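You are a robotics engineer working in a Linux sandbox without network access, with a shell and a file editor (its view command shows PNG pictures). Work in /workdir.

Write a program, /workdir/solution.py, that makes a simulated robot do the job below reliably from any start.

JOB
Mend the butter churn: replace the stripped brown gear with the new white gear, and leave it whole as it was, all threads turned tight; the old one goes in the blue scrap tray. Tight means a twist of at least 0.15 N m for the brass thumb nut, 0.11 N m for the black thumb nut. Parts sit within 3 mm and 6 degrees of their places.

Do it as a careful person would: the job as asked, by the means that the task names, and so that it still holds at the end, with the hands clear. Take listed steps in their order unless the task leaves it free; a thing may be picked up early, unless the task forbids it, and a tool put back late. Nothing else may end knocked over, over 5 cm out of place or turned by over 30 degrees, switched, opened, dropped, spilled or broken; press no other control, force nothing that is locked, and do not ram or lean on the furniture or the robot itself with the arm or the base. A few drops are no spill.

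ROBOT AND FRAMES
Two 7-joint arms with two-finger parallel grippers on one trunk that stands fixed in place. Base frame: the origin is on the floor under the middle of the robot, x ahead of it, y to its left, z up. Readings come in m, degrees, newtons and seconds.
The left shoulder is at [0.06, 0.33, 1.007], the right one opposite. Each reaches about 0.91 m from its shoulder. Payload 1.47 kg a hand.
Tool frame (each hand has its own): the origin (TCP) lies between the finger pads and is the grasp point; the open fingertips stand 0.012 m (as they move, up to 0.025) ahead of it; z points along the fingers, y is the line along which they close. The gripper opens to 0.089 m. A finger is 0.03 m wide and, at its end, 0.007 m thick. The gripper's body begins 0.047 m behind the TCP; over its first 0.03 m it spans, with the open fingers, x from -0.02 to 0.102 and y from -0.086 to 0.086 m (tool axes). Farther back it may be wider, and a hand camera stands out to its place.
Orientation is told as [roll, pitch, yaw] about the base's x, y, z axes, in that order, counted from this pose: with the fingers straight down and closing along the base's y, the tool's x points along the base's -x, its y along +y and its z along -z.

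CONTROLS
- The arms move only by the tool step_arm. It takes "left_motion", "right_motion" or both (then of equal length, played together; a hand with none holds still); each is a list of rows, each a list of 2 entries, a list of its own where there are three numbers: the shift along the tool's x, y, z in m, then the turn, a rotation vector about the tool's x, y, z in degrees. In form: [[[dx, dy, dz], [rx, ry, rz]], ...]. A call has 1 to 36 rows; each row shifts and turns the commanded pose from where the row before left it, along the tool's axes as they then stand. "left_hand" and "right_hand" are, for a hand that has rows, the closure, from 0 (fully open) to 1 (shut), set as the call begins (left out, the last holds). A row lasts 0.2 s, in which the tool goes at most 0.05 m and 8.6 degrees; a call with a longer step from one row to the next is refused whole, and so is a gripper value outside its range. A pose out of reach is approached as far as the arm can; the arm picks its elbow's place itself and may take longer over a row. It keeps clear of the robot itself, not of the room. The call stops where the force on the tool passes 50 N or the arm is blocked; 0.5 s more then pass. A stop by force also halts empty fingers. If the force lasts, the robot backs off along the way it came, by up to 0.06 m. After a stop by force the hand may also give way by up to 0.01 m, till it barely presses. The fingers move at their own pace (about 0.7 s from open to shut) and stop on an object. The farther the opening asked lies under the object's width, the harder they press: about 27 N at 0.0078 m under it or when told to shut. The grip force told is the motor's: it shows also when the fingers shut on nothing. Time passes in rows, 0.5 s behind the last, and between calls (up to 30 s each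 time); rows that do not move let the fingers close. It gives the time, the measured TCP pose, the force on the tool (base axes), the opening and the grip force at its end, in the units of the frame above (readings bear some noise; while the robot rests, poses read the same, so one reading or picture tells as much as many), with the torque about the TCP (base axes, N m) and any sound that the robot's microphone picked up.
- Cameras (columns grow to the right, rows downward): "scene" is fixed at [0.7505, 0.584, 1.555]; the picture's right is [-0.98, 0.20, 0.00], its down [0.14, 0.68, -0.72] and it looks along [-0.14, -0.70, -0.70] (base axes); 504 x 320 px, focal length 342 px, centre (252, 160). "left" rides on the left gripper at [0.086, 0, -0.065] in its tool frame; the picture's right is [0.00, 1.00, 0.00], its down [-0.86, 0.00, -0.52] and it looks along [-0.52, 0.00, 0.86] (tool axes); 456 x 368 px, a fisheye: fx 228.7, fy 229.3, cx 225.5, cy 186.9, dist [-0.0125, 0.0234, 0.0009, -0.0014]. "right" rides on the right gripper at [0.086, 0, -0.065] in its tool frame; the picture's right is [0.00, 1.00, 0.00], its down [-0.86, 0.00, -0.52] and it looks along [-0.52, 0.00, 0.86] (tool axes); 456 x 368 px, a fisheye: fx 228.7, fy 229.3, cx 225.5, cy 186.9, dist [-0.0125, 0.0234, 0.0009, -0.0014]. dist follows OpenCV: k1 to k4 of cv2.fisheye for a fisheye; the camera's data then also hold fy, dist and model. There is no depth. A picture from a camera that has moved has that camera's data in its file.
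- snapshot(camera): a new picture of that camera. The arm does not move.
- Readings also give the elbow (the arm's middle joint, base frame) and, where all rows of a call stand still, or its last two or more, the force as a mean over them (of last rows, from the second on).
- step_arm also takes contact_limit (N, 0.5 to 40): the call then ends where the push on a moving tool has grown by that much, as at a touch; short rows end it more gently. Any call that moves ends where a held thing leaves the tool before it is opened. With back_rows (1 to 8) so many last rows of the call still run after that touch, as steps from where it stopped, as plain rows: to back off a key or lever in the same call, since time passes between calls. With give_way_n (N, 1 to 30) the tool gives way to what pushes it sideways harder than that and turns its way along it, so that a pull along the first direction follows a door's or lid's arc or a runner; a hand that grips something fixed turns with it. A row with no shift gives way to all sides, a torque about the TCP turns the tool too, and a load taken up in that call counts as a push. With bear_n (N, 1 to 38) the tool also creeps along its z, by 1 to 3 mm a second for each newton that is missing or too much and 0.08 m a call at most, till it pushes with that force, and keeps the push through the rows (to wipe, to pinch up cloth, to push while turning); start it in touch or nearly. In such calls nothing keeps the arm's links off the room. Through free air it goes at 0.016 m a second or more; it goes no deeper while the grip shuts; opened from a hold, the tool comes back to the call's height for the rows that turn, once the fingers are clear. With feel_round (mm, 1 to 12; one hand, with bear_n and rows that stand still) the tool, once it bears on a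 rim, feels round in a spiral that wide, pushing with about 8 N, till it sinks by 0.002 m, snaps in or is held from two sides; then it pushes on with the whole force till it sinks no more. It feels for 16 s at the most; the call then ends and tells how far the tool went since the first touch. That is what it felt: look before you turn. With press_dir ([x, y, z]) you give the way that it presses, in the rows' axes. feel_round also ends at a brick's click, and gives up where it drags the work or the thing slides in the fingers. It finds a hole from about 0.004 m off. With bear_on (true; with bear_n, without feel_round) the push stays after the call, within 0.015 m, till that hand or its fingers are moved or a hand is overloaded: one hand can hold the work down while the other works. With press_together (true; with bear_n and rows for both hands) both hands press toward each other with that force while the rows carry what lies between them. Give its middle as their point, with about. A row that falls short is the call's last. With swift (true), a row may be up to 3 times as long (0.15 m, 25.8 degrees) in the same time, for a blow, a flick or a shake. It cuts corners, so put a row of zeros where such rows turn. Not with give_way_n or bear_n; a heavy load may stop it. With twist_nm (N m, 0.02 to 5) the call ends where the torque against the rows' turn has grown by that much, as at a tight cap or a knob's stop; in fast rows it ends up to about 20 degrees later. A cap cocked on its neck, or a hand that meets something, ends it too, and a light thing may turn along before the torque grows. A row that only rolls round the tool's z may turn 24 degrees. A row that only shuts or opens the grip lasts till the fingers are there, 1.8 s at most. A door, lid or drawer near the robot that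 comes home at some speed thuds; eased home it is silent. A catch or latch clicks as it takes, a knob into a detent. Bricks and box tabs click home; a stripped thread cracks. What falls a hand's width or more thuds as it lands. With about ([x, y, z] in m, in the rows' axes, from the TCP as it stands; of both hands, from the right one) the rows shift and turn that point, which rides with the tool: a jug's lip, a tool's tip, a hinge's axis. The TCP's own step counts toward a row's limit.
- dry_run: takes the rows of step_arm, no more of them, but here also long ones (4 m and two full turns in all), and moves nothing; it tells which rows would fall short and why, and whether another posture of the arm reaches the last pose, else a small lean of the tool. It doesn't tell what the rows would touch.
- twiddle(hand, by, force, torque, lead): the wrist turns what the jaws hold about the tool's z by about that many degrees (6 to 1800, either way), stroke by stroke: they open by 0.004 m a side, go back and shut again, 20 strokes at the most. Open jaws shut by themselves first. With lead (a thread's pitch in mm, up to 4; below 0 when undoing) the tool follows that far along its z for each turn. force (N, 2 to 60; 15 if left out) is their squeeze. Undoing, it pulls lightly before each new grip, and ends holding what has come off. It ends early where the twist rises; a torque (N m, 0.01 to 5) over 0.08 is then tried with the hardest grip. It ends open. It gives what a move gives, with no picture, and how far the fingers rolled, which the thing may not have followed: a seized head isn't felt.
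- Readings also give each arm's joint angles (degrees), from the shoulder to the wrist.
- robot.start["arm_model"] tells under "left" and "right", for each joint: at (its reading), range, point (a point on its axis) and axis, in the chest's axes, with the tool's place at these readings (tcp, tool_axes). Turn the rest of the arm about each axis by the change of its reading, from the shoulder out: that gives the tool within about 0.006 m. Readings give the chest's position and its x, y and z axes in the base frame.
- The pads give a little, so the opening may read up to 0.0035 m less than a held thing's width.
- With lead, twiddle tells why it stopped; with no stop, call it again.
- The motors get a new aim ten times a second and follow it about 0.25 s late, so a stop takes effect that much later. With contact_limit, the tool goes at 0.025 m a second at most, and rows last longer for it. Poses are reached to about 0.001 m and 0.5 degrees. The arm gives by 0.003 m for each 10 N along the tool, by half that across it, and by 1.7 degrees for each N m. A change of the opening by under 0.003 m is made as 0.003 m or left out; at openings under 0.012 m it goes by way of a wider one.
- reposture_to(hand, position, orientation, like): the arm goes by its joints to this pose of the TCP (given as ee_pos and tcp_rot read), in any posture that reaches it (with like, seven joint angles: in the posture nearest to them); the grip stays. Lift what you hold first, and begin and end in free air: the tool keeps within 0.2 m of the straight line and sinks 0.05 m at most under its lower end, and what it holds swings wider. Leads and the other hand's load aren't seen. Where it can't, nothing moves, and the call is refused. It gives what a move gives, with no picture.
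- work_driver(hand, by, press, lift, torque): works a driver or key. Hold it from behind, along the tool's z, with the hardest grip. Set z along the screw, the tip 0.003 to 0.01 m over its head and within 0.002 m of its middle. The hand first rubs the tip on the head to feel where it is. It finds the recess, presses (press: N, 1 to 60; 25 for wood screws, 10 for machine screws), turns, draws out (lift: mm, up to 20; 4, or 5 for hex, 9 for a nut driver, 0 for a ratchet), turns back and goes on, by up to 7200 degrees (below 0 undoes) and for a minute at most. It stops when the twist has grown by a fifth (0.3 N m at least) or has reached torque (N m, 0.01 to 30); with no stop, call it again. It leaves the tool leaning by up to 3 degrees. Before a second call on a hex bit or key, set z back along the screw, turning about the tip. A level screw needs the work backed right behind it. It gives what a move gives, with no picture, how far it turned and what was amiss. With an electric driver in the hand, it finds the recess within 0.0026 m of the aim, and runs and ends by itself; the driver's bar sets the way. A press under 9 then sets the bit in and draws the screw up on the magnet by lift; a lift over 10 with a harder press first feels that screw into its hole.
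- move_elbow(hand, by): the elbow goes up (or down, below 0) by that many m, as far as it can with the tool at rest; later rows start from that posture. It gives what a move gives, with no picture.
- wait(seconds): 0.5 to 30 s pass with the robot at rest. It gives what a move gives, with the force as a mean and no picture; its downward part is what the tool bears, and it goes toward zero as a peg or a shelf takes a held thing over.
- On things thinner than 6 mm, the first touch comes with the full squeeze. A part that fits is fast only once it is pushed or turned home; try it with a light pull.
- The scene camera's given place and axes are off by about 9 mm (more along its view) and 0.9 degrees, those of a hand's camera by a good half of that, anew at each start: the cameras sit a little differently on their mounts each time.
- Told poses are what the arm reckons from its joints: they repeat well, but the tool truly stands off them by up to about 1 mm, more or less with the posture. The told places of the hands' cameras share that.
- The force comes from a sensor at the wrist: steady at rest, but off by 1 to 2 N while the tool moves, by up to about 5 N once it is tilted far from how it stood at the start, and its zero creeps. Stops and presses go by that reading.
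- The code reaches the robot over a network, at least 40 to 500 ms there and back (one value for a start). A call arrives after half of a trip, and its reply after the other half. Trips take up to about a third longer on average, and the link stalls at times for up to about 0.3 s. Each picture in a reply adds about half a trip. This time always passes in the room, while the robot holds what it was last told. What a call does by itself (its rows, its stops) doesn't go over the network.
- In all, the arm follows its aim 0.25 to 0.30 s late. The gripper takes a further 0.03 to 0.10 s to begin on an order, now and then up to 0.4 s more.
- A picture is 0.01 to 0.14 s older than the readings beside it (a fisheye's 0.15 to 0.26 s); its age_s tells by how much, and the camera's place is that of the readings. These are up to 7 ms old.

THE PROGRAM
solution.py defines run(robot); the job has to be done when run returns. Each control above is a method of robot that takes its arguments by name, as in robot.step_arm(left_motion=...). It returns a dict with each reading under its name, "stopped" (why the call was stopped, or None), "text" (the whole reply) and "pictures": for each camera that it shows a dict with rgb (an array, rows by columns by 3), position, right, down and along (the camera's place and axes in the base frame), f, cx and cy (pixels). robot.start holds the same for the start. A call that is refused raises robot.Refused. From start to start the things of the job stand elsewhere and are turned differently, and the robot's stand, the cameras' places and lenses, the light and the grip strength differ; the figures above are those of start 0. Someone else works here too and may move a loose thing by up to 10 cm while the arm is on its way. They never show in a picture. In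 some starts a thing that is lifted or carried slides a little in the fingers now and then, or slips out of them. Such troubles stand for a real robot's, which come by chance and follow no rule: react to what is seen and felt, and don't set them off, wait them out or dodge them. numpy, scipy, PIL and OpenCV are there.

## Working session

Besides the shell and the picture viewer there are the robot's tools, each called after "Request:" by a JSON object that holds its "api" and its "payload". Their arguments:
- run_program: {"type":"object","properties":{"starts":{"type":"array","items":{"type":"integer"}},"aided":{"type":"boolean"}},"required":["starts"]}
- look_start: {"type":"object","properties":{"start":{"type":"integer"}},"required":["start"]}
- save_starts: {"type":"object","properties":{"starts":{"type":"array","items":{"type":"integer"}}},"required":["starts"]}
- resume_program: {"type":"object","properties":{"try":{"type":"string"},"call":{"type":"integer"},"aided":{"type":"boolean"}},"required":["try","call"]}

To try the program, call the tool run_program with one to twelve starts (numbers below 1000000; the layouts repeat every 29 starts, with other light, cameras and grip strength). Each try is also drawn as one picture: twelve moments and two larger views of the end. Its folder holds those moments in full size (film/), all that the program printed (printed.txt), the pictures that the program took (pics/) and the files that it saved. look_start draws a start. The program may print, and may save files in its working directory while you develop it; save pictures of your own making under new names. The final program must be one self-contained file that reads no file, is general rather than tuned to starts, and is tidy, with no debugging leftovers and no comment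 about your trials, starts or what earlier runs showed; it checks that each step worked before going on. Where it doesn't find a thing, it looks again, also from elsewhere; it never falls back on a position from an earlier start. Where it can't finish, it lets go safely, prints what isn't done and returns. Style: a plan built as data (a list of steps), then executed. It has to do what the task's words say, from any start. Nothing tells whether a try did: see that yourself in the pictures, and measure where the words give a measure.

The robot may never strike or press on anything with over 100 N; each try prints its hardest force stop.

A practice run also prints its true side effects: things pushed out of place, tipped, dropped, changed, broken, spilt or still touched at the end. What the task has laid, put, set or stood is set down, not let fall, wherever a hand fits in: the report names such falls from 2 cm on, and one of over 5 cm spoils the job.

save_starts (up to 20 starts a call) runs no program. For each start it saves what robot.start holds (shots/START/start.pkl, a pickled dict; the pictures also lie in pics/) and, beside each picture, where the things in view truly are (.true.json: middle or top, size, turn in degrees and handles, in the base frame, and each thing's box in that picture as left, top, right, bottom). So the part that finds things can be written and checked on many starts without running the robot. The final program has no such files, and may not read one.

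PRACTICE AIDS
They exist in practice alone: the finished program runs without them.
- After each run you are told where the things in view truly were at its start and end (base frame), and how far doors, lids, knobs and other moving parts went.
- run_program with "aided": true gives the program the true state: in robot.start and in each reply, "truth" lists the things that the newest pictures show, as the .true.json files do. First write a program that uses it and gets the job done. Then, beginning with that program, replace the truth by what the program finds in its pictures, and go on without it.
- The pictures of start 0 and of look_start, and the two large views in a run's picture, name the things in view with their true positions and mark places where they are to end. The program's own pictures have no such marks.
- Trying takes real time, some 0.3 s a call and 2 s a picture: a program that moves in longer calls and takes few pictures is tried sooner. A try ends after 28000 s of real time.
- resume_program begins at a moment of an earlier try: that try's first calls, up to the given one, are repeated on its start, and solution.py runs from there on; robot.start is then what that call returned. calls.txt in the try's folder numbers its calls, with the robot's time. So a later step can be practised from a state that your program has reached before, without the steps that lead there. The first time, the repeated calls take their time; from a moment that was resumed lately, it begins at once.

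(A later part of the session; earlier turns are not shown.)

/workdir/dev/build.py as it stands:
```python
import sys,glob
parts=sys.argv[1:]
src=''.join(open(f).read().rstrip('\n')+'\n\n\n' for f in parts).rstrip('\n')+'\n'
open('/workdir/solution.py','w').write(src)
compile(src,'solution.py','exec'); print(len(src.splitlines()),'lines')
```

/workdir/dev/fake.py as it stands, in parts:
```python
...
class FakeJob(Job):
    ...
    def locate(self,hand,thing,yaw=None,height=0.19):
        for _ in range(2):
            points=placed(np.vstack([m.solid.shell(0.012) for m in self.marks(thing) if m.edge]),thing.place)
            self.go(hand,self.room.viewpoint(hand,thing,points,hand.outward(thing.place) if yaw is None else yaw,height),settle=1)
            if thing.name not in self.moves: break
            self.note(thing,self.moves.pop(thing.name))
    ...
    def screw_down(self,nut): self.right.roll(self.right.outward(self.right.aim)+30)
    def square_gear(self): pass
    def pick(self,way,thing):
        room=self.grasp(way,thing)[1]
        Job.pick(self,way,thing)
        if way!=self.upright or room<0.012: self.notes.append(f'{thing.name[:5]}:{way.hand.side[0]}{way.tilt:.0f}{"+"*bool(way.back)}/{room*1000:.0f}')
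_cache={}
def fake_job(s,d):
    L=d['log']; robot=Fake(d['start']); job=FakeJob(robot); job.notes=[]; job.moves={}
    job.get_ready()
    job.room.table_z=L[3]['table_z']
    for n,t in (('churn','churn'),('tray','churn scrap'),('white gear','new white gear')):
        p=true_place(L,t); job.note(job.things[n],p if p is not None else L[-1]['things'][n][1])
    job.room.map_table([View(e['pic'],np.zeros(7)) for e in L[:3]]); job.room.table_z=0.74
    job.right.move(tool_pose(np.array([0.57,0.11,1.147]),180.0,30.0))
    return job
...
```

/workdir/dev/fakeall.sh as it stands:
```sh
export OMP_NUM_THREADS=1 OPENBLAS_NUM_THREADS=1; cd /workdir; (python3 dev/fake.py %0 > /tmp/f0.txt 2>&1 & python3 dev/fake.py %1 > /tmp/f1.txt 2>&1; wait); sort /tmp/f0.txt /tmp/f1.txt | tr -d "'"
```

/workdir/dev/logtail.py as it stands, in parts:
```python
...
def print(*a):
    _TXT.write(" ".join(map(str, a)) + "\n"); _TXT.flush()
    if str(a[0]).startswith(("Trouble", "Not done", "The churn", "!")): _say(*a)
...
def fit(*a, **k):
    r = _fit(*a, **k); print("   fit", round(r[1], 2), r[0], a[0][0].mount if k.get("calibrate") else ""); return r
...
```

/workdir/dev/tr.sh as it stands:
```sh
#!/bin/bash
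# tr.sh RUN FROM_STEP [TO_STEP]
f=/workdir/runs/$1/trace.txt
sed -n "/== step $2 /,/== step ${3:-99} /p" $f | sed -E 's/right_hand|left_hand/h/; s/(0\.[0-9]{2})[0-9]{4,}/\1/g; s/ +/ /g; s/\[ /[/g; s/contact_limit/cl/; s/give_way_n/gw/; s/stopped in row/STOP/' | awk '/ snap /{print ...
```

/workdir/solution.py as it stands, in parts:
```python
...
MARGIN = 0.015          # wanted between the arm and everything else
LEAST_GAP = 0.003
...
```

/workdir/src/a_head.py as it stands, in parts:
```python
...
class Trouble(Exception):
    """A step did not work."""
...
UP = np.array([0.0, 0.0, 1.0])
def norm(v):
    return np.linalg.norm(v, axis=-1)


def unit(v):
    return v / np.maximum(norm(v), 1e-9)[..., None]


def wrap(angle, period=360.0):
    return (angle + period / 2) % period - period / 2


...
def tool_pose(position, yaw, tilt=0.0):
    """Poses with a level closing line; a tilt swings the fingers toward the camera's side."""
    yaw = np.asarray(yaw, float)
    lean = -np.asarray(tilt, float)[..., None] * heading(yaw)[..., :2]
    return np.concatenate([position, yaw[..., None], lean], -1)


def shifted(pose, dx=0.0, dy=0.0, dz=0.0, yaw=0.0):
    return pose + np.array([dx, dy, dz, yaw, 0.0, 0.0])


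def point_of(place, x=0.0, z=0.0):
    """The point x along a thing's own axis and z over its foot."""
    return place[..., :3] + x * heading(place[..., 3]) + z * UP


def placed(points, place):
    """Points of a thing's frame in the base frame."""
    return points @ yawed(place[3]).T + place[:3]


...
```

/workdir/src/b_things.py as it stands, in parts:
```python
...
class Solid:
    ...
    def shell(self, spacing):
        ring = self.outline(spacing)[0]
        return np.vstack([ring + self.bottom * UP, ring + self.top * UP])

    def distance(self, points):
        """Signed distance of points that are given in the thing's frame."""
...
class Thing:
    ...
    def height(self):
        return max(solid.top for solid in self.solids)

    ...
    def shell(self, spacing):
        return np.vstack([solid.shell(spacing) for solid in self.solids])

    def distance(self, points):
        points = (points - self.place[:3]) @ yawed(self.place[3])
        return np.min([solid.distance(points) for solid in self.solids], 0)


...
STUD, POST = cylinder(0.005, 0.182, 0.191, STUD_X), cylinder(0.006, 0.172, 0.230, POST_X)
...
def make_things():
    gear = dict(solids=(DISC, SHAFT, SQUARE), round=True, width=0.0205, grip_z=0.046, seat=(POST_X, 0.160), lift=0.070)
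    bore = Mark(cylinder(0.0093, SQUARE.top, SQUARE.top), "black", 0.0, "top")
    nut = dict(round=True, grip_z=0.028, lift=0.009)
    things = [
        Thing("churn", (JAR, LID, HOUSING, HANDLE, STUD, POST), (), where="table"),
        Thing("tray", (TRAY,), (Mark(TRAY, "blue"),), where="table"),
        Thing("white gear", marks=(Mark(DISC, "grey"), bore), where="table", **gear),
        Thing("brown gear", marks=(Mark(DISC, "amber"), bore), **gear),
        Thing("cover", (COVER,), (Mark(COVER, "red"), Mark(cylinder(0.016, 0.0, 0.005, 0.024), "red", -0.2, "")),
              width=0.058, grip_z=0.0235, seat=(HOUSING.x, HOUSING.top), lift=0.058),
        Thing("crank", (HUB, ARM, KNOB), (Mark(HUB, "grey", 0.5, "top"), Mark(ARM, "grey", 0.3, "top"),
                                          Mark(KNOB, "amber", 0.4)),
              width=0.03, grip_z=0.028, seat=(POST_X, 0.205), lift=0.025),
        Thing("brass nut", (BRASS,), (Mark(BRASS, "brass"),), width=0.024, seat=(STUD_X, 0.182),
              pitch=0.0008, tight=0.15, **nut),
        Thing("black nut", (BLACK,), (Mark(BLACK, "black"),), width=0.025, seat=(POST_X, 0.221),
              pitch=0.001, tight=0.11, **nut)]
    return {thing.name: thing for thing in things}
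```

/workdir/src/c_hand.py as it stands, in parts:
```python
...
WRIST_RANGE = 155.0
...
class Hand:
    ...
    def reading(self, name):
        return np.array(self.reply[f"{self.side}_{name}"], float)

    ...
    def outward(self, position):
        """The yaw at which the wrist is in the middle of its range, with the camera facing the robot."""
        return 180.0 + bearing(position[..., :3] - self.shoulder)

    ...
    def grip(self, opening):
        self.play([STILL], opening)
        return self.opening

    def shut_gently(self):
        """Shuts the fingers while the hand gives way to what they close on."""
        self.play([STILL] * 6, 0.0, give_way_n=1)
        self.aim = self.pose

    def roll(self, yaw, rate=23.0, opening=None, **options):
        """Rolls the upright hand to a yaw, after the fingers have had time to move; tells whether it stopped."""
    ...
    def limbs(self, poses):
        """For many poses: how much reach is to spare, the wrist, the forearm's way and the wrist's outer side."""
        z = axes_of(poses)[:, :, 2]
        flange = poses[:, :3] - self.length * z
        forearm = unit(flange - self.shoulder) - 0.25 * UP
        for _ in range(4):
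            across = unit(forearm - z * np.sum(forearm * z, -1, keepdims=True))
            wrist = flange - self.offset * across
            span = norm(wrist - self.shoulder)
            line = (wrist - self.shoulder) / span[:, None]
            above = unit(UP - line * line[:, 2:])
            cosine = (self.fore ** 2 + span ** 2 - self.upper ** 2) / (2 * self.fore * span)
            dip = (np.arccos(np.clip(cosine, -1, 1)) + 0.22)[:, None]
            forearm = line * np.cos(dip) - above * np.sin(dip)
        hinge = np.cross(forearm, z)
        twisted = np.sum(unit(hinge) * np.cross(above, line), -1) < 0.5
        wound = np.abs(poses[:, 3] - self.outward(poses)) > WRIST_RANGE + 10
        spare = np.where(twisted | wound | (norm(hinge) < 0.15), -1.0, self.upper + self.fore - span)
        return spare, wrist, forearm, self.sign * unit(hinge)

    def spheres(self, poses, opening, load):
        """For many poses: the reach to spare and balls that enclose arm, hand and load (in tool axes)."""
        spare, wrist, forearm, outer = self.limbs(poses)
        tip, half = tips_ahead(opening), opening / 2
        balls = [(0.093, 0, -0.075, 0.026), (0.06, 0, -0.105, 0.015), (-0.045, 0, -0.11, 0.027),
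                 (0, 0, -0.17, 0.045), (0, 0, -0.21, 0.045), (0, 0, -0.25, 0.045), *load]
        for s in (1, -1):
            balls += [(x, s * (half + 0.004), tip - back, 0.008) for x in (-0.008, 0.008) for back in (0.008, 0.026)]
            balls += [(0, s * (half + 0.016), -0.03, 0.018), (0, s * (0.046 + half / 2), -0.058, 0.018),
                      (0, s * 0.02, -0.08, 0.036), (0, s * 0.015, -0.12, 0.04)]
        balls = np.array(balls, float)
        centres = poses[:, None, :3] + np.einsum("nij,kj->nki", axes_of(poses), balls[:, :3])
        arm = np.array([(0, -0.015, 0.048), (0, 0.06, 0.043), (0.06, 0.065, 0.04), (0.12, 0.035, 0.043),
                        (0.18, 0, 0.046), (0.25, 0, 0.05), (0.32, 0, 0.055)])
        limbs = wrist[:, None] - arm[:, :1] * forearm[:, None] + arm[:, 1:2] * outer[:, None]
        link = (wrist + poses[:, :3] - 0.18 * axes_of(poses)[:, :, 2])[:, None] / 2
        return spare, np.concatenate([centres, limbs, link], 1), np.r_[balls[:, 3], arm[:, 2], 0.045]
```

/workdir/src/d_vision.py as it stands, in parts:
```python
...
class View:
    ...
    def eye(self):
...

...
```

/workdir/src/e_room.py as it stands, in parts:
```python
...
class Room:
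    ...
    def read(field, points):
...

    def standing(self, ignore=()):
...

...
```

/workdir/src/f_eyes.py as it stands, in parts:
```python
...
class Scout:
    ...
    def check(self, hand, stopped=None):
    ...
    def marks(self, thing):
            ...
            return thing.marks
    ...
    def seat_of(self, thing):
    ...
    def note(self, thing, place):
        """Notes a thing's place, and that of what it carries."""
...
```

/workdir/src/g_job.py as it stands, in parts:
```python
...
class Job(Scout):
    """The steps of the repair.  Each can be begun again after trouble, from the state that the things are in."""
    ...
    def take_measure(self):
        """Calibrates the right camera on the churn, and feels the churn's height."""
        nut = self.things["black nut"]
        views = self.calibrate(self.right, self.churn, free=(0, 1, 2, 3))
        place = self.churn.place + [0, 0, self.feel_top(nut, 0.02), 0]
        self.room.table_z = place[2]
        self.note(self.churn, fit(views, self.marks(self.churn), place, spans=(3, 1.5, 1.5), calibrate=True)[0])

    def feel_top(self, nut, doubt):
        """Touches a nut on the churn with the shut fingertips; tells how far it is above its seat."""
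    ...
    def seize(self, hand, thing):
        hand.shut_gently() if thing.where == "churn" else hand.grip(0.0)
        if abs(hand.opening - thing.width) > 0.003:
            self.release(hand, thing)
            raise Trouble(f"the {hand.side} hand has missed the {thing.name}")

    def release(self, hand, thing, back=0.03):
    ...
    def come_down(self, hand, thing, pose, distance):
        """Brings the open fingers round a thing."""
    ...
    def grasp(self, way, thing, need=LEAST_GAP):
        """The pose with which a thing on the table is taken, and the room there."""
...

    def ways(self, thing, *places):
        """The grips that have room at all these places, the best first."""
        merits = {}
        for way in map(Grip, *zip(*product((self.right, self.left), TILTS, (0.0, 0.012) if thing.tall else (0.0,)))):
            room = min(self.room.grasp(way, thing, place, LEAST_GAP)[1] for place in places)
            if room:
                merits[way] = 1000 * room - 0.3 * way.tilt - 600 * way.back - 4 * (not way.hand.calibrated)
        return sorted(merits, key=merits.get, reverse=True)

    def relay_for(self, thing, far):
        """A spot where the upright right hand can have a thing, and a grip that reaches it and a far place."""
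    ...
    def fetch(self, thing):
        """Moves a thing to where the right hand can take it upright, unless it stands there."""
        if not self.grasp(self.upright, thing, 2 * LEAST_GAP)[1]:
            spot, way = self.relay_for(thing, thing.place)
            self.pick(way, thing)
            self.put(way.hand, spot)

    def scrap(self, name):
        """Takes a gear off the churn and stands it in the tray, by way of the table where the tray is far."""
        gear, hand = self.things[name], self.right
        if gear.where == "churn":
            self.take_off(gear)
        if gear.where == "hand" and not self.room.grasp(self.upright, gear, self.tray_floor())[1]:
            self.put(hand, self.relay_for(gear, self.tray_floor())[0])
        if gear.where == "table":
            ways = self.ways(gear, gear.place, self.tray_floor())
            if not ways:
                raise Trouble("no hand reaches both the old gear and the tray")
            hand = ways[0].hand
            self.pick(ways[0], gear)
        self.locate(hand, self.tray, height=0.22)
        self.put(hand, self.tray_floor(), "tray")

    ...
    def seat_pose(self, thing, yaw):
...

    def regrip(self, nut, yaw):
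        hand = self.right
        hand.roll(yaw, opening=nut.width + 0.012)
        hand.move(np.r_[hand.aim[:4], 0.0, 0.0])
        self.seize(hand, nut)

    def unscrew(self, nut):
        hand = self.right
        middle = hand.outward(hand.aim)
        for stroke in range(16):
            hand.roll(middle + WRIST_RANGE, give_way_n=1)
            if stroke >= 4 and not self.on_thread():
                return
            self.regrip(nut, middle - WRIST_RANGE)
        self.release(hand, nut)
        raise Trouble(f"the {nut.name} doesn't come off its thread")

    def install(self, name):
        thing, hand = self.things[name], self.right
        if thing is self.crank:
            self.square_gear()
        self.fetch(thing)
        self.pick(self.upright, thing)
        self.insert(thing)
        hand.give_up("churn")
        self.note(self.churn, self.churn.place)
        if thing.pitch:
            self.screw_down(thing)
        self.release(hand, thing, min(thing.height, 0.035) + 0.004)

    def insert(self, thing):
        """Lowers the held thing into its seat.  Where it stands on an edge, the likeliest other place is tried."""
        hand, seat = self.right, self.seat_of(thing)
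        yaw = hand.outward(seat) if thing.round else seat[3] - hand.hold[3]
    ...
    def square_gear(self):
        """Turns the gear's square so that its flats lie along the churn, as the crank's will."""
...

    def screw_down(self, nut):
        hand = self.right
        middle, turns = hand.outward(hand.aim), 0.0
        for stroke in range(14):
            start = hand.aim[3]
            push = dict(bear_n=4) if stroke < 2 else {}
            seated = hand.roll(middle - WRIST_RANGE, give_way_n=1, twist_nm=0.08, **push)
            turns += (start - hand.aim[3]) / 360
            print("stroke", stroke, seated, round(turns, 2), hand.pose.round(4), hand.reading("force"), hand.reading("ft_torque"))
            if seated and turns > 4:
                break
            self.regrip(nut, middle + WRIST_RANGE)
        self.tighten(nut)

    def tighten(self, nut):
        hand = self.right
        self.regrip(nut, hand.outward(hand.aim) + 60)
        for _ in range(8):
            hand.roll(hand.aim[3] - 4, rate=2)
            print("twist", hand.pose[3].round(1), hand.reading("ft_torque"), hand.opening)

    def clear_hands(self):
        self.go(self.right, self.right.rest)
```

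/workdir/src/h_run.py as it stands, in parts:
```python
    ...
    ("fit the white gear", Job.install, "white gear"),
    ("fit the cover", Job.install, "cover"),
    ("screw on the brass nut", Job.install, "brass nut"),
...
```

```bash
cd /workdir && python3 - <<'EOF'
p='src/c_hand.py'; s=open(p).read()
a=s.index('        forearm = unit(flange - self.shoulder) - 0.25 * UP'); b=s.index('    def spheres(')
s=s[:a]+'''        forearm, side = unit(flange - self.shoulder) - 0.25 * UP, unit(np.cross(UP, flange - self.shoulder))
        for _ in range(4):
            hinge = np.cross(forearm, z)
            hinge = unit(hinge * np.sign(dot(hinge, side)) + 0.15 * (side - z * dot(side, z)))
            wrist = flange - self.offset * np.cross(z, hinge)
            span = norm(wrist - self.shoulder)
            line = (wrist - self.shoulder) / span[:, None]
            cosine = (self.fore ** 2 + span ** 2 - self.upper ** 2) / (2 * self.fore * span)
            dip = (np.arccos(np.clip(cosine, -1, 1)) + 0.22)[:, None]
            forearm = line * np.cos(dip) - unit(UP - line * line[:, 2:]) * np.sin(dip)
        awkward = (dot(hinge, side)[:, 0] < 0.5) | (np.abs(poses[:, 3] - self.outward(poses)) > WRIST_RANGE + 10)
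        return np.where(awkward, -1.0, self.upper + self.fore - span), wrist, forearm, self.sign * hinge

'''+s[b:]
open(p,'w').write(s)
p='src/a_head.py'; s=open(p).read()
s=s.replace('''def wrap(''','''def dot(a, b):
    return np.sum(a * b, -1, keepdims=True)


def wrap(''')
open(p,'w').write(s)
p='src/b_things.py'; s=open(p).read()
s=s.replace('STUD, POST), (), where="table")','STUD, POST), (), width=0.058, grip_z=0.184, where="table")')
open(p,'w').write(s)
p='src/g_job.py'; s=open(p).read()
s=s.replace('''hand.shut_gently() if thing.where == "churn" else hand.grip(0.0)''','''if "churn" in (thing.name, thing.where):
            hand.shut_gently()
        else:
            hand.grip(0.0)''')
s=s.replace('''    def ways(self, thing, *places):''','''    def ways(self, thing, *places, need=LEAST_GAP):''').replace("self.room.grasp(way, thing, place, LEAST_GAP)[1] for place in places","self.room.grasp(way, thing, place, need)[1] for place in places")
s=s.replace('''            spot, way = self.relay_for(thing, thing.place)
''','''            if self.cover.where != "churn":
                self.make_way(thing)
            spot, way = self.relay_for(thing, thing.place)
''')
s=s.replace('''    def scrap(self, name):''','''    def make_way(self, thing):
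        """Moves the open churn as little as will do, if it keeps the hands from a thing."""
        churn, start = self.churn, self.churn.place
        moves = sorted(product((0.0, -0.04), (0.0, -0.05, 0.05), (0.0,), (0.0, -30.0, 30.0, -55.0, 55.0)),
                       key=lambda move: norm(move[:2]) + abs(move[3]) / 800)
        for place in start + moves:
            churn.place = place
            points = placed(churn.shell(0.01), place)
            fits = (self.room.read(self.room.inland, place) > 0.08
                    and all(other.distance(points).min() > MARGIN for other in self.room.standing([churn])
                            if other.where != "churn")
                    and self.right.limbs(self.seat_pose(self.things["black nut"], 180.0)[None] + 0.025 * np.eye(6)[2])[0] > 0)
            if (fits or not any(place - start)) and self.ways(thing, thing.place, need=ROOMY):
                churn.place = start
                return self.shift_churn(place)
        churn.place = start

    def shift_churn(self, place):
        """Lifts the open churn by its housing, just clear of the table, and stands it at a place close by."""
        hand, churn = self.right, self.churn
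        if norm(place[:2] - churn.place[:2]) < 0.01 and abs(place[3] - churn.place[3]) < 8:
            return
        self.locate(hand, churn)
        move = place - churn.place
        yaw = hand.outward(place) + wrap(place[3] - move[3] / 2 - hand.outward(place), 180.0) - move[3] / 2
        pose = tool_pose(point_of(churn.place, z=churn.grip_z), yaw)
        self.come_down(hand, churn, pose, 0.05)
        self.seize(hand, churn)
        start, end = hand.aim, shifted(hand.aim, *move)
        stopped = hand.move(shifted(start, dz=0.009), shifted(end, dz=0.009), end, step=0.003, turn=3.0)
        self.note(churn, place)
        self.release(hand, churn, 0.05)
        self.check(hand, stopped)

    def scrap(self, name):''')
s=s.replace('''        self.note(self.churn, fit(views, self.marks(self.churn), place, spans=(3, 1.5, 1.5), calibrate=True)[0])
''','''        self.note(self.churn, fit(views, self.marks(self.churn), place, spans=(3, 1.5, 1.5), calibrate=True)[0])
        self.home = self.churn.place
''')
s=s.replace('''    def clear_hands(self):''','''    def restore_churn(self):
        self.shift_churn(self.home)

    def clear_hands(self):''')
open(p,'w').write(s)
p='src/h_run.py'; s=open(p).read()
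s=s.replace('''    ("fit the cover"''','''    ("stand the churn where it stood", Job.restore_churn),
    ("fit the cover"''')
open(p,'w').write(s)
p='dev/fake.py'; s=open(p).read()
s=s.replace("    def square_gear(self): pass\n","    def square_gear(self): pass\n    def shift_churn(self,place):\n        if norm(place-self.churn.place)>0.01: self.notes.append(f'churn{(place-self.churn.place)[[0,1,3]]}')\n        Job.shift_churn(self,place)\n")
s=s.replace("    job.right.move(tool_pose(np.array([0.57","    job.home=job.churn.place\n    job.right.move(tool_pose(np.array([0.57")
open(p,'w').write(s)
EOF
bash dev/fakeall.sh | grep -v "ok \[[a-z0-9:/, ]*30\] "
```

```text
                                                                                     ~~~~^^^^^^^^^^^^^^^^^^^^^^^^^^^^^^^^^^^^^^^^^^^^^^^^
                                                                                     ~~~~^^^^^^^^^^^^^^^^^^^^^^^^^^^^^^^^^^^^^^^^^^^^^^^^
                                   ~~~~~~~~~~~~~~~~~~~~~~~~~~~~~~^^^^^^^^
                                   ~~~~~~~~~~~~~~~~~~~~~~~~~~~~~~^^^^^^^^
    for title,step,*a in PLAN[3:]: getattr(FakeJob,step.__name__)(job,*a)
    for title,step,*a in PLAN[3:]: getattr(FakeJob,step.__name__)(job,*a)
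    if sys.argv[1]==all or s in sys.argv[1:] or sys.argv[1]==f%{int(s)%2}: print(play(s,d,len(sys.argv)==2 and sys.argv[1].isdigit())[1],flush=True)
    if sys.argv[1]==all or s in sys.argv[1:] or sys.argv[1]==f%{int(s)%2}: print(play(s,d,len(sys.argv)==2 and sys.argv[1].isdigit())[1],flush=True)
    raise RuntimeError(input and output rank must be > 0)
    raise RuntimeError(input and output rank must be > 0)
  File "/workdir/dev/fake.py", line 67, in play
  File "/workdir/dev/fake.py", line 67, in play
  File "/workdir/dev/fake.py", line 75, in <module>
  File "/workdir/dev/fake.py", line 75, in <module>
  File "<string>", line 1040, in fetch
  File "<string>", line 1040, in fetch
  File "<string>", line 1053, in make_way
  File "<string>", line 1053, in make_way
  File "<string>", line 1174, in install
  File "<string>", line 1174, in install
  File "<string>", line 643, in read
  File "<string>", line 643, in read
RuntimeError: input and output rank must be > 0
RuntimeError: input and output rank must be > 0
Traceback (most recent call last):
Traceback (most recent call last):
```

```bash
cd /workdir && sed -i 's/self.room.read(self.room.inland, place) > 0.08/self.room.read(self.room.inland, points).min() > 0.01/' src/g_job.py && bash dev/fakeall.sh | grep -v "ok \[[a-z0-9:/, ]*30\] " | cut -c1-200; python3 dev/build.py src/*.py dev/logtail.py
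```

```text
32 L3 ok [brown:l16/30, white:r8/13] rows 978 4s
34 L5 ok [brown:l8/30, white:r31/29] rows 964 4s
36 L7 ok [brown:l0/30, churn[ 0.  0. 30.], white:r38+/30, churn[  0.   0. -30.]] rows 1088 4s
43 L14 ok [] rows 752 3s
45 L16 ok [] rows 788 3s
46 L17 FAIL fit the white gear: the right hand has no clear way [brown:l8/30, churn[-0.04 -0.05  0.  ], white:r45/19] rows 640 3s
1360 lines
```

Request:
{"api": "run_program", "payload": {"starts": [29,46], "aided": true}}

```text
start 29: the program ran to its end; ended at 765 s after 314 calls; force stops 0; side effects: none; picture: runs/027_start29/film.png
truly, at the start (base frame, m): butter churn middle [0.626, -0.189, 0.855], turned -106.0 degrees; new white gear middle [0.843, 0.022, 0.77], turned 73.0 degrees; gear cover middle [0.615, -0.227, 0.917], turned -106.0 degrees; churn crank middle [0.6, -0.281, 0.963], turned -106.0 degrees; brass thumb nut middle [0.626, -0.19, 0.929], turned -106.0 degrees; black thumb nut middle [0.609, -0.251, 0.969], turned -106.0 degrees; stripped brown gear middle [0.609, -0.251, 0.93], turned -106.0 degrees; churn scrap top [0.619, 0.16, 0.744], turned -95.0 degrees; blue scrap tray middle [0.619, 0.16, 0.751], turned -95.0 degrees
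truly, at the end (base frame, m): butter churn middle [0.626, -0.188, 0.855], turned -107.0 degrees; new white gear middle [0.608, -0.25, 0.93], turned -20.0 degrees; gear cover middle [0.615, -0.225, 0.917], turned -108.0 degrees; churn crank middle [0.597, -0.279, 0.963], turned -111.0 degrees; brass thumb nut middle [0.626, -0.189, 0.929], turned 160.0 degrees; black thumb nut middle [0.607, -0.25, 0.969], turned 168.0 degrees; stripped brown gear middle [0.618, 0.16, 0.774], turned -73.0 degrees; churn scrap top [0.619, 0.16, 0.744], turned -95.0 degrees
The churn is mended.

start 46: the program ran to its end; ended at 813 s after 358 calls; force stops 0; side effects: none; picture: runs/027_start46/film.png
truly, at the start (base frame, m): butter churn middle [0.724, -0.166, 0.855], turned -102.0 degrees; new white gear middle [0.853, -0.109, 0.77], turned 47.0 degrees; gear cover middle [0.715, -0.204, 0.917], turned -102.0 degrees; churn crank middle [0.703, -0.259, 0.963], turned -102.0 degrees; brass thumb nut middle [0.723, -0.167, 0.929], turned -102.0 degrees; black thumb nut middle [0.71, -0.229, 0.969], turned -102.0 degrees; stripped brown gear middle [0.71, -0.229, 0.93], turned -102.0 degrees; churn scrap top [0.716, 0.314, 0.744], turned -105.0 degrees
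truly, at the end (base frame, m): butter churn middle [0.726, -0.165, 0.855], turned -107.0 degrees; gear cover middle [0.714, -0.203, 0.917], turned -107.0 degrees; churn crank middle [0.716, -0.257, 0.964], turned -73.0 degrees; brass thumb nut middle [0.725, -0.167, 0.931], turned -137.0 degrees; black thumb nut middle [0.706, -0.227, 0.969], turned 142.0 degrees; stripped brown gear middle [0.717, 0.314, 0.774], turned -64.0 degrees; churn scrap top [0.716, 0.314, 0.744], turned -105.0 degrees
The churn is mended.
```

```bash
cd /workdir && for s in 29 46; do echo "## $s"; dev/tr.sh 027_start$s 11 | grep -E "^(==|stroke|twist)|insert>feel|square" | sed 's/install>//' | cut -c1-135; done
```

```text
## 29
== step 11 install ('brass nut',)
#201 t488 r insert>feel>move 8r {'cl': 3} p[0.6256 -0.1898 0.9549] r[0. -0.3 -11. ] F[0.1 0.1 0.5] T[-0.01 0.03 -0.01] w0.0235 j3 31.1 
stroke 0 False 0.86 [0.6255 -0.1901 0.9544 38.7002 -0.047 0.2186] [-1. 0.3 3.4] [0. 0.08 0.01]
stroke 1 False 1.73 [0.6252 -0.1903 0.9509 38.5 -0.0783 -0.0623] [-1.2 0.1 5.4] [-0.07 0.11 0.02]
stroke 2 False 2.59 [0.6261 -0.19 0.9474 38.8997 0.2662 -0.1707] [-0.2 0.6 0.3] [-0.06 -0.05 0. ]
stroke 3 False 3.45 [0.6257 -0.19 0.9477 38.9 -0.1256 0.1556] [0.2 0.6 0.2] [-0.07 -0.15 0.02]
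stroke 4 False 4.31 [0.6257 -0.19 0.9477 38.8 0.0779 0.0627] [-0.1 0.8 0.4] [-0.01 -0.06 -0.03]
stroke 5 False 5.17 [0.6255 -0.1901 0.9477 39.1 0. 0. ] [0.1 0.5 0.4] [-0.05 -0.02 -0.01]
stroke 6 True 6.0 [0.626 -0.19 0.948 49.5 0. 0. ] [0.1 -0.1 0.9] [-0.01 0.02 -0.11]
twist 250.4 [-0.03 0. 0.11] 0.0235
twist 246.4 [-0.08 -0.04 0.14] 0.0235
twist 242.4 [0.02 0.03 0.13] 0.0235
twist 238.6 [-0.05 -0.01 0.19] 0.0235
twist 234.8 [-0.07 0.02 0.25] 0.0235
twist 230.4 [-0.05 0.01 0.23] 0.0235
twist 226.6 [-0.05 -0.02 0.2 ] 0.0235
twist 222.8 [-0.07 0.01 0.22] 0.0235
== step 12 install ('crank',)
#241 snap 25 square_gear>locate>snap [buttec [0.626 
#243 t599 r square_gear>come_down>move 7r {'cl': 5} p[0.6073 -0.2487 0.9711] r[0. 0.1 162.2] F[0.1 0.2 0.4] T[-0.04 0.01 -0.01] w0.0467
#244 t601 r square_gear>grip 1r {'h': 1.0} p[0.607 -0.2494 0.9715] r[0. 0.1 162.1] F[-0.6 -1.8 0.7] T[-0.06 -0.03 -0.01] w0.0191 j3 3.3
#245 t603 r square_gear>roll 6r {'h': 0.63} p[0.6068 -0.2491 0.9717] r[0.1 0.1 -157.8] F[0.1 0.1 0.5] T[-0.02 0.01 -0.01] w0.0319 j3 7.
#246 t604 r square_gear>grip 1r {'h': 1.0} p[0.6072 -0.2498 0.9719] r[0.3 0.1 -158. ] F[1. -2.2 1.1] T[-0.16 -0.01 -0.01] w0.0139 j3 7.
#247 t606 r square_gear>roll 4r {} p[0.6073 -0.2494 0.972 ] r[0.2 0.3 162. ] F[-0.2 -2.7 2.7] T[-0.13 -0.02 -0.02] w0.0139 j3 3.1 
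#248 t607 r square_gear>release>grip 1r {'h': 0.47} p[0.6067 -0.2488 0.9713] r[-0.2 -0.3 162.5] F[-0.2 0.2 0.5] T[-0.04 -0.03 -0.01] w0
#249 t608 r square_gear>release>move 1r {} p[0.6066 -0.2491 1.0014] r[-0.2 -0.3 162.5] F[0.1 0.3 0. ] T[-0.06 0. -0.01] w0.0464 j3 3.2 
#260 t629 r insert>feel>move 8r {'cl': 9} p[0.6074 -0.2495 0.9699] r[-0.1 -0.1 -107.6] F[0.1 -0.3 0.9] T[-0.04 0.01 -0.01] w0.0299 j3 1
== step 13 install ('black nut',)
#275 t661 r insert>feel>move 8r {'cl': 3} p[0.6078 -0.249 0.9951] r[-0.2 0.1 -16.7] F[1. 0.5 0.9] T[-0.12 0.03 0.01] w0.0244 j3 54.9 ST
stroke 0 False 0.86 [0.6076 -0.2489 0.9942 33.4 0.1651 -0.2505] [0.1 0.2 2.5] [-0.04 0.01 -0.02]
stroke 1 False 1.72 [0.6081 -0.249 0.9914 33.4 0. 0. ] [0. -0.3 3.4] [-0.06 0. 0.01]
stroke 2 False 2.58 [0.6071 -0.2497 0.988 33.6997 -0.3051 -0.0833] [0.2 0.3 0.6] [-0.07 -0.02 -0.01]
stroke 3 False 3.44 [0.6073 -0.2492 0.9888 33.1997 -0.2769 0.0578] [-0.3 0.3 0.6] [-0.05 0.01 0. ]
stroke 4 False 4.31 [0.6077 -0.2491 0.9888 33.2002 0.0258 -0.2221] [0.1 0.2 0.4] [-0.04 0.01 0.01]
stroke 5 False 5.17 [0.6078 -0.2493 0.9883 33.2999 0.1385 -0.0287] [-0.2 0.7 0.3] [-0.02 -0.06 0. ]
stroke 6 True 5.95 [0.6075 -0.2491 0.989 62.5001 -0.0425 0.1349] [-0.8 1. 0.4] [-0.07 -0.01 -0.1 ]
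twist 244.7 [-0.05 0.01 0.1 ] 0.0249
twist 240.7 [-0.13 0. 0.14] 0.0249
twist 236.9 [-0.07 0.03 0.14] 0.0249
twist 232.9 [-0.07 0.02 0.18] 0.0249
twist 229.0 [-0.07 0.01 0.17] 0.0249
twist 225.2 [-0.09 0.01 0.3 ] 0.0249
twist 221.1 [-0.08 -0.01 0.24] 0.0249
twist 216.6 [-0.08 0.01 0.17] 0.0249
== step 14 clear_hands ()
## 46
== step 11 install ('brass nut',)
#217 t516 r insert>feel>move 8r {'cl': 3} p[0.7274 -0.1674 0.9589] r[0. -0.1 -11.4] F[0.1 0.6 -0.1] T[-0.14 0.04 0. ] w0.0235 j3 19.6 S
#220 t520 r insert>feel>move 8r {'cl': 3} p[0.726 -0.1674 0.9577] r[0. -0.1 -11.4] F[-0.4 0.5 -0.6] T[-0.13 0.05 0. ] w0.0235 j3 19.7 S
#223 t524 r insert>feel>move 8r {'cl': 3} p[0.7269 -0.1664 0.9587] r[0. -0.1 -11.4] F[-0.6 0. -0.6] T[-0.13 0.01 0. ] w0.0235 j3 19.6 S
#226 t528 r insert>feel>move 8r {'cl': 3} p[0.7272 -0.1679 0.9586] r[0. 0.1 -10.9] F[-0.7 1. -0.3] T[-0.16 0.05 0. ] w0.0235 j3 19.6 ST
#229 t532 r insert>feel>move 8r {'cl': 3} p[0.7256 -0.1672 0.9547] r[-0.1 0.2 -11.4] F[-3. -0.7 -3. ] T[-0.14 0.04 -0.02] w0.0235 j3 19
stroke 0 False 0.86 [0.7254 -0.167 0.9535 38.4993 0.4375 0.0925] [0.4 0.6 2.8] [-0.11 0.08 0.02]
stroke 1 False 1.73 [0.7252 -0.1671 0.95 38.2997 -0.2974 -0.1075] [-1.9 0.6 3.7] [-0.13 -0.02 0.02]
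stroke 2 True 2.02 [0.7263 -0.1658 0.947 242.7 0.0459 0.0889] [2.8 2.6 -0.8] [-0.18 0. -0.02]
stroke 3 True 2.15 [0.7257 -0.1663 0.9468 301.4 0.0521 -0.0854] [-0.6 0.3 -0.5] [-0.11 -0.01 0. ]
stroke 4 True 2.32 [0.7259 -0.1667 0.9467 289.5 0.0334 -0.0943] [0.2 0.3 -0.9] [-0.13 0.01 -0.03]
stroke 5 True 2.5 [0.7259 -0.1666 0.9467 282.7 0. 0. ] [-0.1 1.4 -0.6] [-0.11 0.01 -0.02]
stroke 6 True 2.66 [0.7258 -0.1663 0.9467 290.5 0. 0. ] [0.4 0.7 -0.5] [-0.14 0.02 -0.02]
stroke 7 True 3.05 [0.7257 -0.1665 0.9467 208.8 0. 0. ] [-0.3 0.9 -0.9] [-0.14 0.01 -0.02]
stroke 8 True 3.62 [0.7258 -0.1665 0.9468 143.8 0. 0. ] [0. 1.1 -0.7] [-0.12 0. -0.02]
stroke 9 True 3.93 [0.7261 -0.1662 0.9469 238.5 0. 0. ] [-0.1 0.5 -0.7] [-0.11 -0.01 -0.02]
stroke 10 True 4.28 [0.7257 -0.1665 0.9468 223.2 0. 0. ] [-0.2 0.7 -0.9] [-0.09 0. -0.02]
twist 249.8 [-0.15 -0.02 0.02] 0.0235
twist 245.9 [-0.12 0.01 0. ] 0.0235
twist 241.9 [-0.13 -0.01 0.02] 0.0235
twist 237.9 [-0.11 -0.02 0.01] 0.0235
twist 233.9 [-0.13 -0.04 0.02] 0.0235
twist 229.8 [-0.15 0. 0.01] 0.0235
twist 225.7 [-0.15 0. 0.02] 0.0235
twist 221.6 [-0.14 -0.02 0.01] 0.0235
== step 12 install ('crank',)
#285 snap 27 square_gear>locate>snap [buttec [0.726 
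#287 t647 r square_gear>come_down>move 7r {'cl': 5} p[0.707 -0.2248 0.9714] r[0.1 -0.1 161.6] F[-0.2 1. -0.4] T[-0.17 -0.03 -0.01] w0.0
#288 t648 r square_gear>grip 1r {'h': 1.0} p[0.7071 -0.2255 0.9716] r[0.2 0. 161.6] F[-0.4 -0.4 -0.4] T[-0.16 -0.03 0.01] w0.0196 j3 -4
#289 t651 r square_gear>roll 6r {'h': 0.63} p[0.7073 -0.2251 0.9714] r[-0.2 -0.1 -158.1] F[-0.1 0.9 -0.6] T[-0.14 0. -0.01] w0.0319 j3 
#290 t652 r square_gear>grip 1r {'h': 1.0} p[0.7076 -0.2265 0.9716] r[-0.1 -0.1 -158.3] F[0.6 -1.7 -0.2] T[-0.17 -0.02 0. ] w0.0143 j3 
#291 t654 r square_gear>roll 5r {} p[0.7074 -0.2257 0.9716] r[0.1 0.1 161.6] F[1.9 -1.2 -0.7] T[-0.18 0. 0. ] w0.0143 j3 -4.4 
#292 t655 r square_gear>release>grip 1r {'h': 0.47} p[0.7069 -0.2247 0.9716] r[0.1 0.1 161.6] F[-0.3 0.7 -0.6] T[-0.12 -0.03 0. ] w0.04
#293 t656 r square_gear>release>move 1r {} p[0.7069 -0.2245 1.0005] r[0.1 0.1 161.6] F[0.1 0.9 -0.5] T[-0.16 0.02 0. ] w0.0464 j3 -4.3 
#304 t678 r insert>feel>move 8r {'cl': 9} p[0.7078 -0.2262 0.9691] r[0.1 -0.2 -107.5] F[-0.2 0.7 -0.9] T[-0.11 -0.03 0. ] w0.0299 j3 10
== step 13 install ('black nut',)
#319 t707 r insert>feel>move 8r {'cl': 3} p[0.7084 -0.227 0.9946] r[0. -0.1 -16.1] F[1.4 -0.9 -0.3] T[-0.16 -0.05 -0.01] w0.0249 j3 34.
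stroke 0 False 0.86 [0.7082 -0.2269 0.9935 34.0997 0.3873 0.1414] [-1.5 0.1 3.8] [-0.21 0. 0. ]
stroke 1 False 1.72 [0.7081 -0.2272 0.9893 33.8 0.1113 -0.1662] [-1.7 1.5 3.8] [-0.17 0.02 0.01]
stroke 2 False 2.59 [0.7071 -0.2275 0.9854 34.199 -0.4995 0.0233] [-2.5 0.9 -0.6] [-0.12 0. 0.03]
stroke 3 False 3.45 [0.7064 -0.2275 0.9852 34.3022 -0.1313 -0.6948] [-2.4 1. -0.8] [0.08 0.1 0.03]
stroke 4 False 4.31 [0.707 -0.2275 0.9856 34.3001 0.0263 0.139 ] [-0.8 1.2 -0.6] [-0.16 -0.01 0. ]
stroke 5 False 5.17 [0.7074 -0.2272 0.9854 34.1001 0.0267 0.1389] [-0.9 0.7 -0.6] [-0.13 -0.03 0.01]
stroke 6 True 5.97 [0.7068 -0.2274 0.9859 57.0003 0.1971 -0.2473] [-1. 1.6 -0.7] [-0.23 -0.05 -0.09]
twist 245.3 [-0.16 0. 0.14] 0.0249
twist 241.4 [-0.16 0. 0.18] 0.0249
twist 237.2 [-0.2 -0.03 0.19] 0.0249
twist 233.3 [-0.14 0.02 0.19] 0.0249
twist 229.5 [-0.15 0. 0.24] 0.0249
twist 225.3 [-0.15 0. 0.2 ] 0.0249
twist 221.4 [-0.19 0.03 0.17] 0.0244
twist 217.4 [-0.18 -0.01 0.16] 0.0249
== step 14 clear_hands ()
```

```bash
cd /workdir && grep -il "crack" runs/027*/trace.txt runs/027*/calls.txt; grep -h "shut_gently" runs/027_start46/trace.txt | sed -n '6,7p;14,15p' | cut -c1-130; grep -A0 "note churn" runs/027_start46/trace.txt | tail -n +7 | uniq | cut -c1-70 | tr '\n' ';' | sed 's/ note churn//g; s/  */ /g'
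python3 - <<'EOF'
p='src/g_job.py'; s=open(p).read()
a=s.index('    def regrip(self'); b=s.index('    def unscrew(')
s=s[:a]+'''    def regrip(self, nut, yaw, z):
        """Takes a new hold of a nut on its thread, with the hand upright and at a height."""
        hand = self.right
        axis = hand.pose[:2]
        hand.grip(nut.width + 0.012)
        hand.aim = hand.pose
        hand.move(np.r_[axis, z, hand.aim[3], 0.0, 0.0])
        hand.roll(yaw)
        self.seize(hand, nut)

'''+s[b:]
s=s.replace("self.regrip(nut, middle - WRIST_RANGE)","self.regrip(nut, middle - WRIST_RANGE, hand.aim[2])")
a=s.index('    def screw_down(self, nut):'); b=s.index('    def restore_churn(')
s=s[:a]+'''    def screw_down(self, nut):
        hand = self.right
        middle, low = hand.outward(hand.aim), self.seat_of(nut)[2] + nut.grip_z + 0.001
        for stroke in range(12):
            push = dict(bear_n=4) if stroke < 2 else {}
            if hand.roll(middle - WRIST_RANGE, give_way_n=1, twist_nm=0.08, **push):
                self.regrip(nut, middle + 60, max(low, low + nut.pitch * (5 - stroke)))
                if self.tighten(nut):
                    return
            self.regrip(nut, middle + WRIST_RANGE, max(low, low + nut.pitch * (5 - stroke)))
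        self.release(hand, nut)
        raise Trouble(f"the {nut.name} doesn't get tight")

    def tighten(self, nut):
        """Turns on in small steps till the wrist reads well over the twist asked for; tells whether it got there."""
        hand, twists = self.right, []
        while len(twists) < 20:
            hand.roll(hand.aim[3] - 4, rate=2)
            twists.append(hand.reading("ft_torque")[2] - self.no_twist)
            if min(twists[-2:]) >= nut.tight + 0.045 or (len(twists) > 5 and max(twists) < 0.06):
                break
        print("twists", np.array(twists))
        return max(twists) >= nut.tight + 0.02

'''+s[b:]
s=s.replace("        hand.roll(yaw)\n        self.seize(hand, nut)","        hand.roll(yaw)\n        self.no_twist = hand.reading(\"ft_torque\")[2]\n        self.seize(hand, nut)")
s=s.replace('''        self.release(hand, thing, min(thing.height, 0.035) + 0.004)

    def insert''','''        self.release(hand, thing, min(thing.height, 0.035) + 0.004)
        if thing.pitch:
            print("above", self.feel_top(thing, 0.008))

    def insert''')
open(p,'w').write(s)
EOF
python3 dev/build.py src/*.py dev/logtail.py
```

```text
#46 t113 r regrip>seize>shut_gently 6r {'give_way_n': 1, 'right_hand': 1.0} p[ 0.7097 -0.2297  0.9928] r[ 0.1  0.2 33.6] F[-0.7  1
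#52 t127 r regrip>seize>shut_gently 6r {'give_way_n': 1, 'right_hand': 1.0} p[ 0.7104 -0.2292  0.9938] r[ 0.2 -0.3 33.8] F[ 0.5 -0
#97 t244 r regrip>seize>shut_gently 6r {'give_way_n': 1, 'right_hand': 1.0} p[ 0.7238 -0.1669  0.9537] r[ 0.1 -0.2 38.6] F[-0.7  1
#103 t258 r regrip>seize>shut_gently 6r {'give_way_n': 1, 'right_hand': 1.0} p[ 0.7234 -0.1671  0.9531] r[ 0.1  0.4 38.7] F[-0.5  
 [ 0.7126 -0.1931 0.732 257.551 ];--; [ 0.7119 -0.201 0.732 257.8249];--; [ 0.7199 -0.2032 0.732 257.679 ];--; [ 0.7173 -0.1977 0.7298 256.6894];--; [ 0.7174 -0.1978 0.7395 256.3274];--; [ 0.7172 -0.1979 0.7395 256.4763];--; [ 0.7174 -0.1982 0.7395 256.5247];--; [ 0.7174 -0.1981 0.7395 256.6516];--; [ 0.7178 -0.1978 0.7395 257.0263];--; [ 0.717 -0.1974 0.7395 257.0571];--; [ 0.717 -0.1977 0.7395 257.0066];--; [ 0.677 -0.2474 0.7395 257.0571];--; [ 0.6776 -0.2475 0.7395 256.6438];--; [ 0.6775 -0.248 0.7395 256.7254];--; [ 0.7174 -0.1978 0.7395 256.3274];--; [ 0.7182 -0.1975 0.7395 255.4947];--; [ 0.7187 -0.1975 0.7395 254.3307];--; [ 0.7166 -0.1949 0.7395 251.761 ];--; [ 0.7169 -0.1958 0.7395 252.1526];--; [ 0.7171 -0.1957 0.7395 252.1801];1370 lines
```

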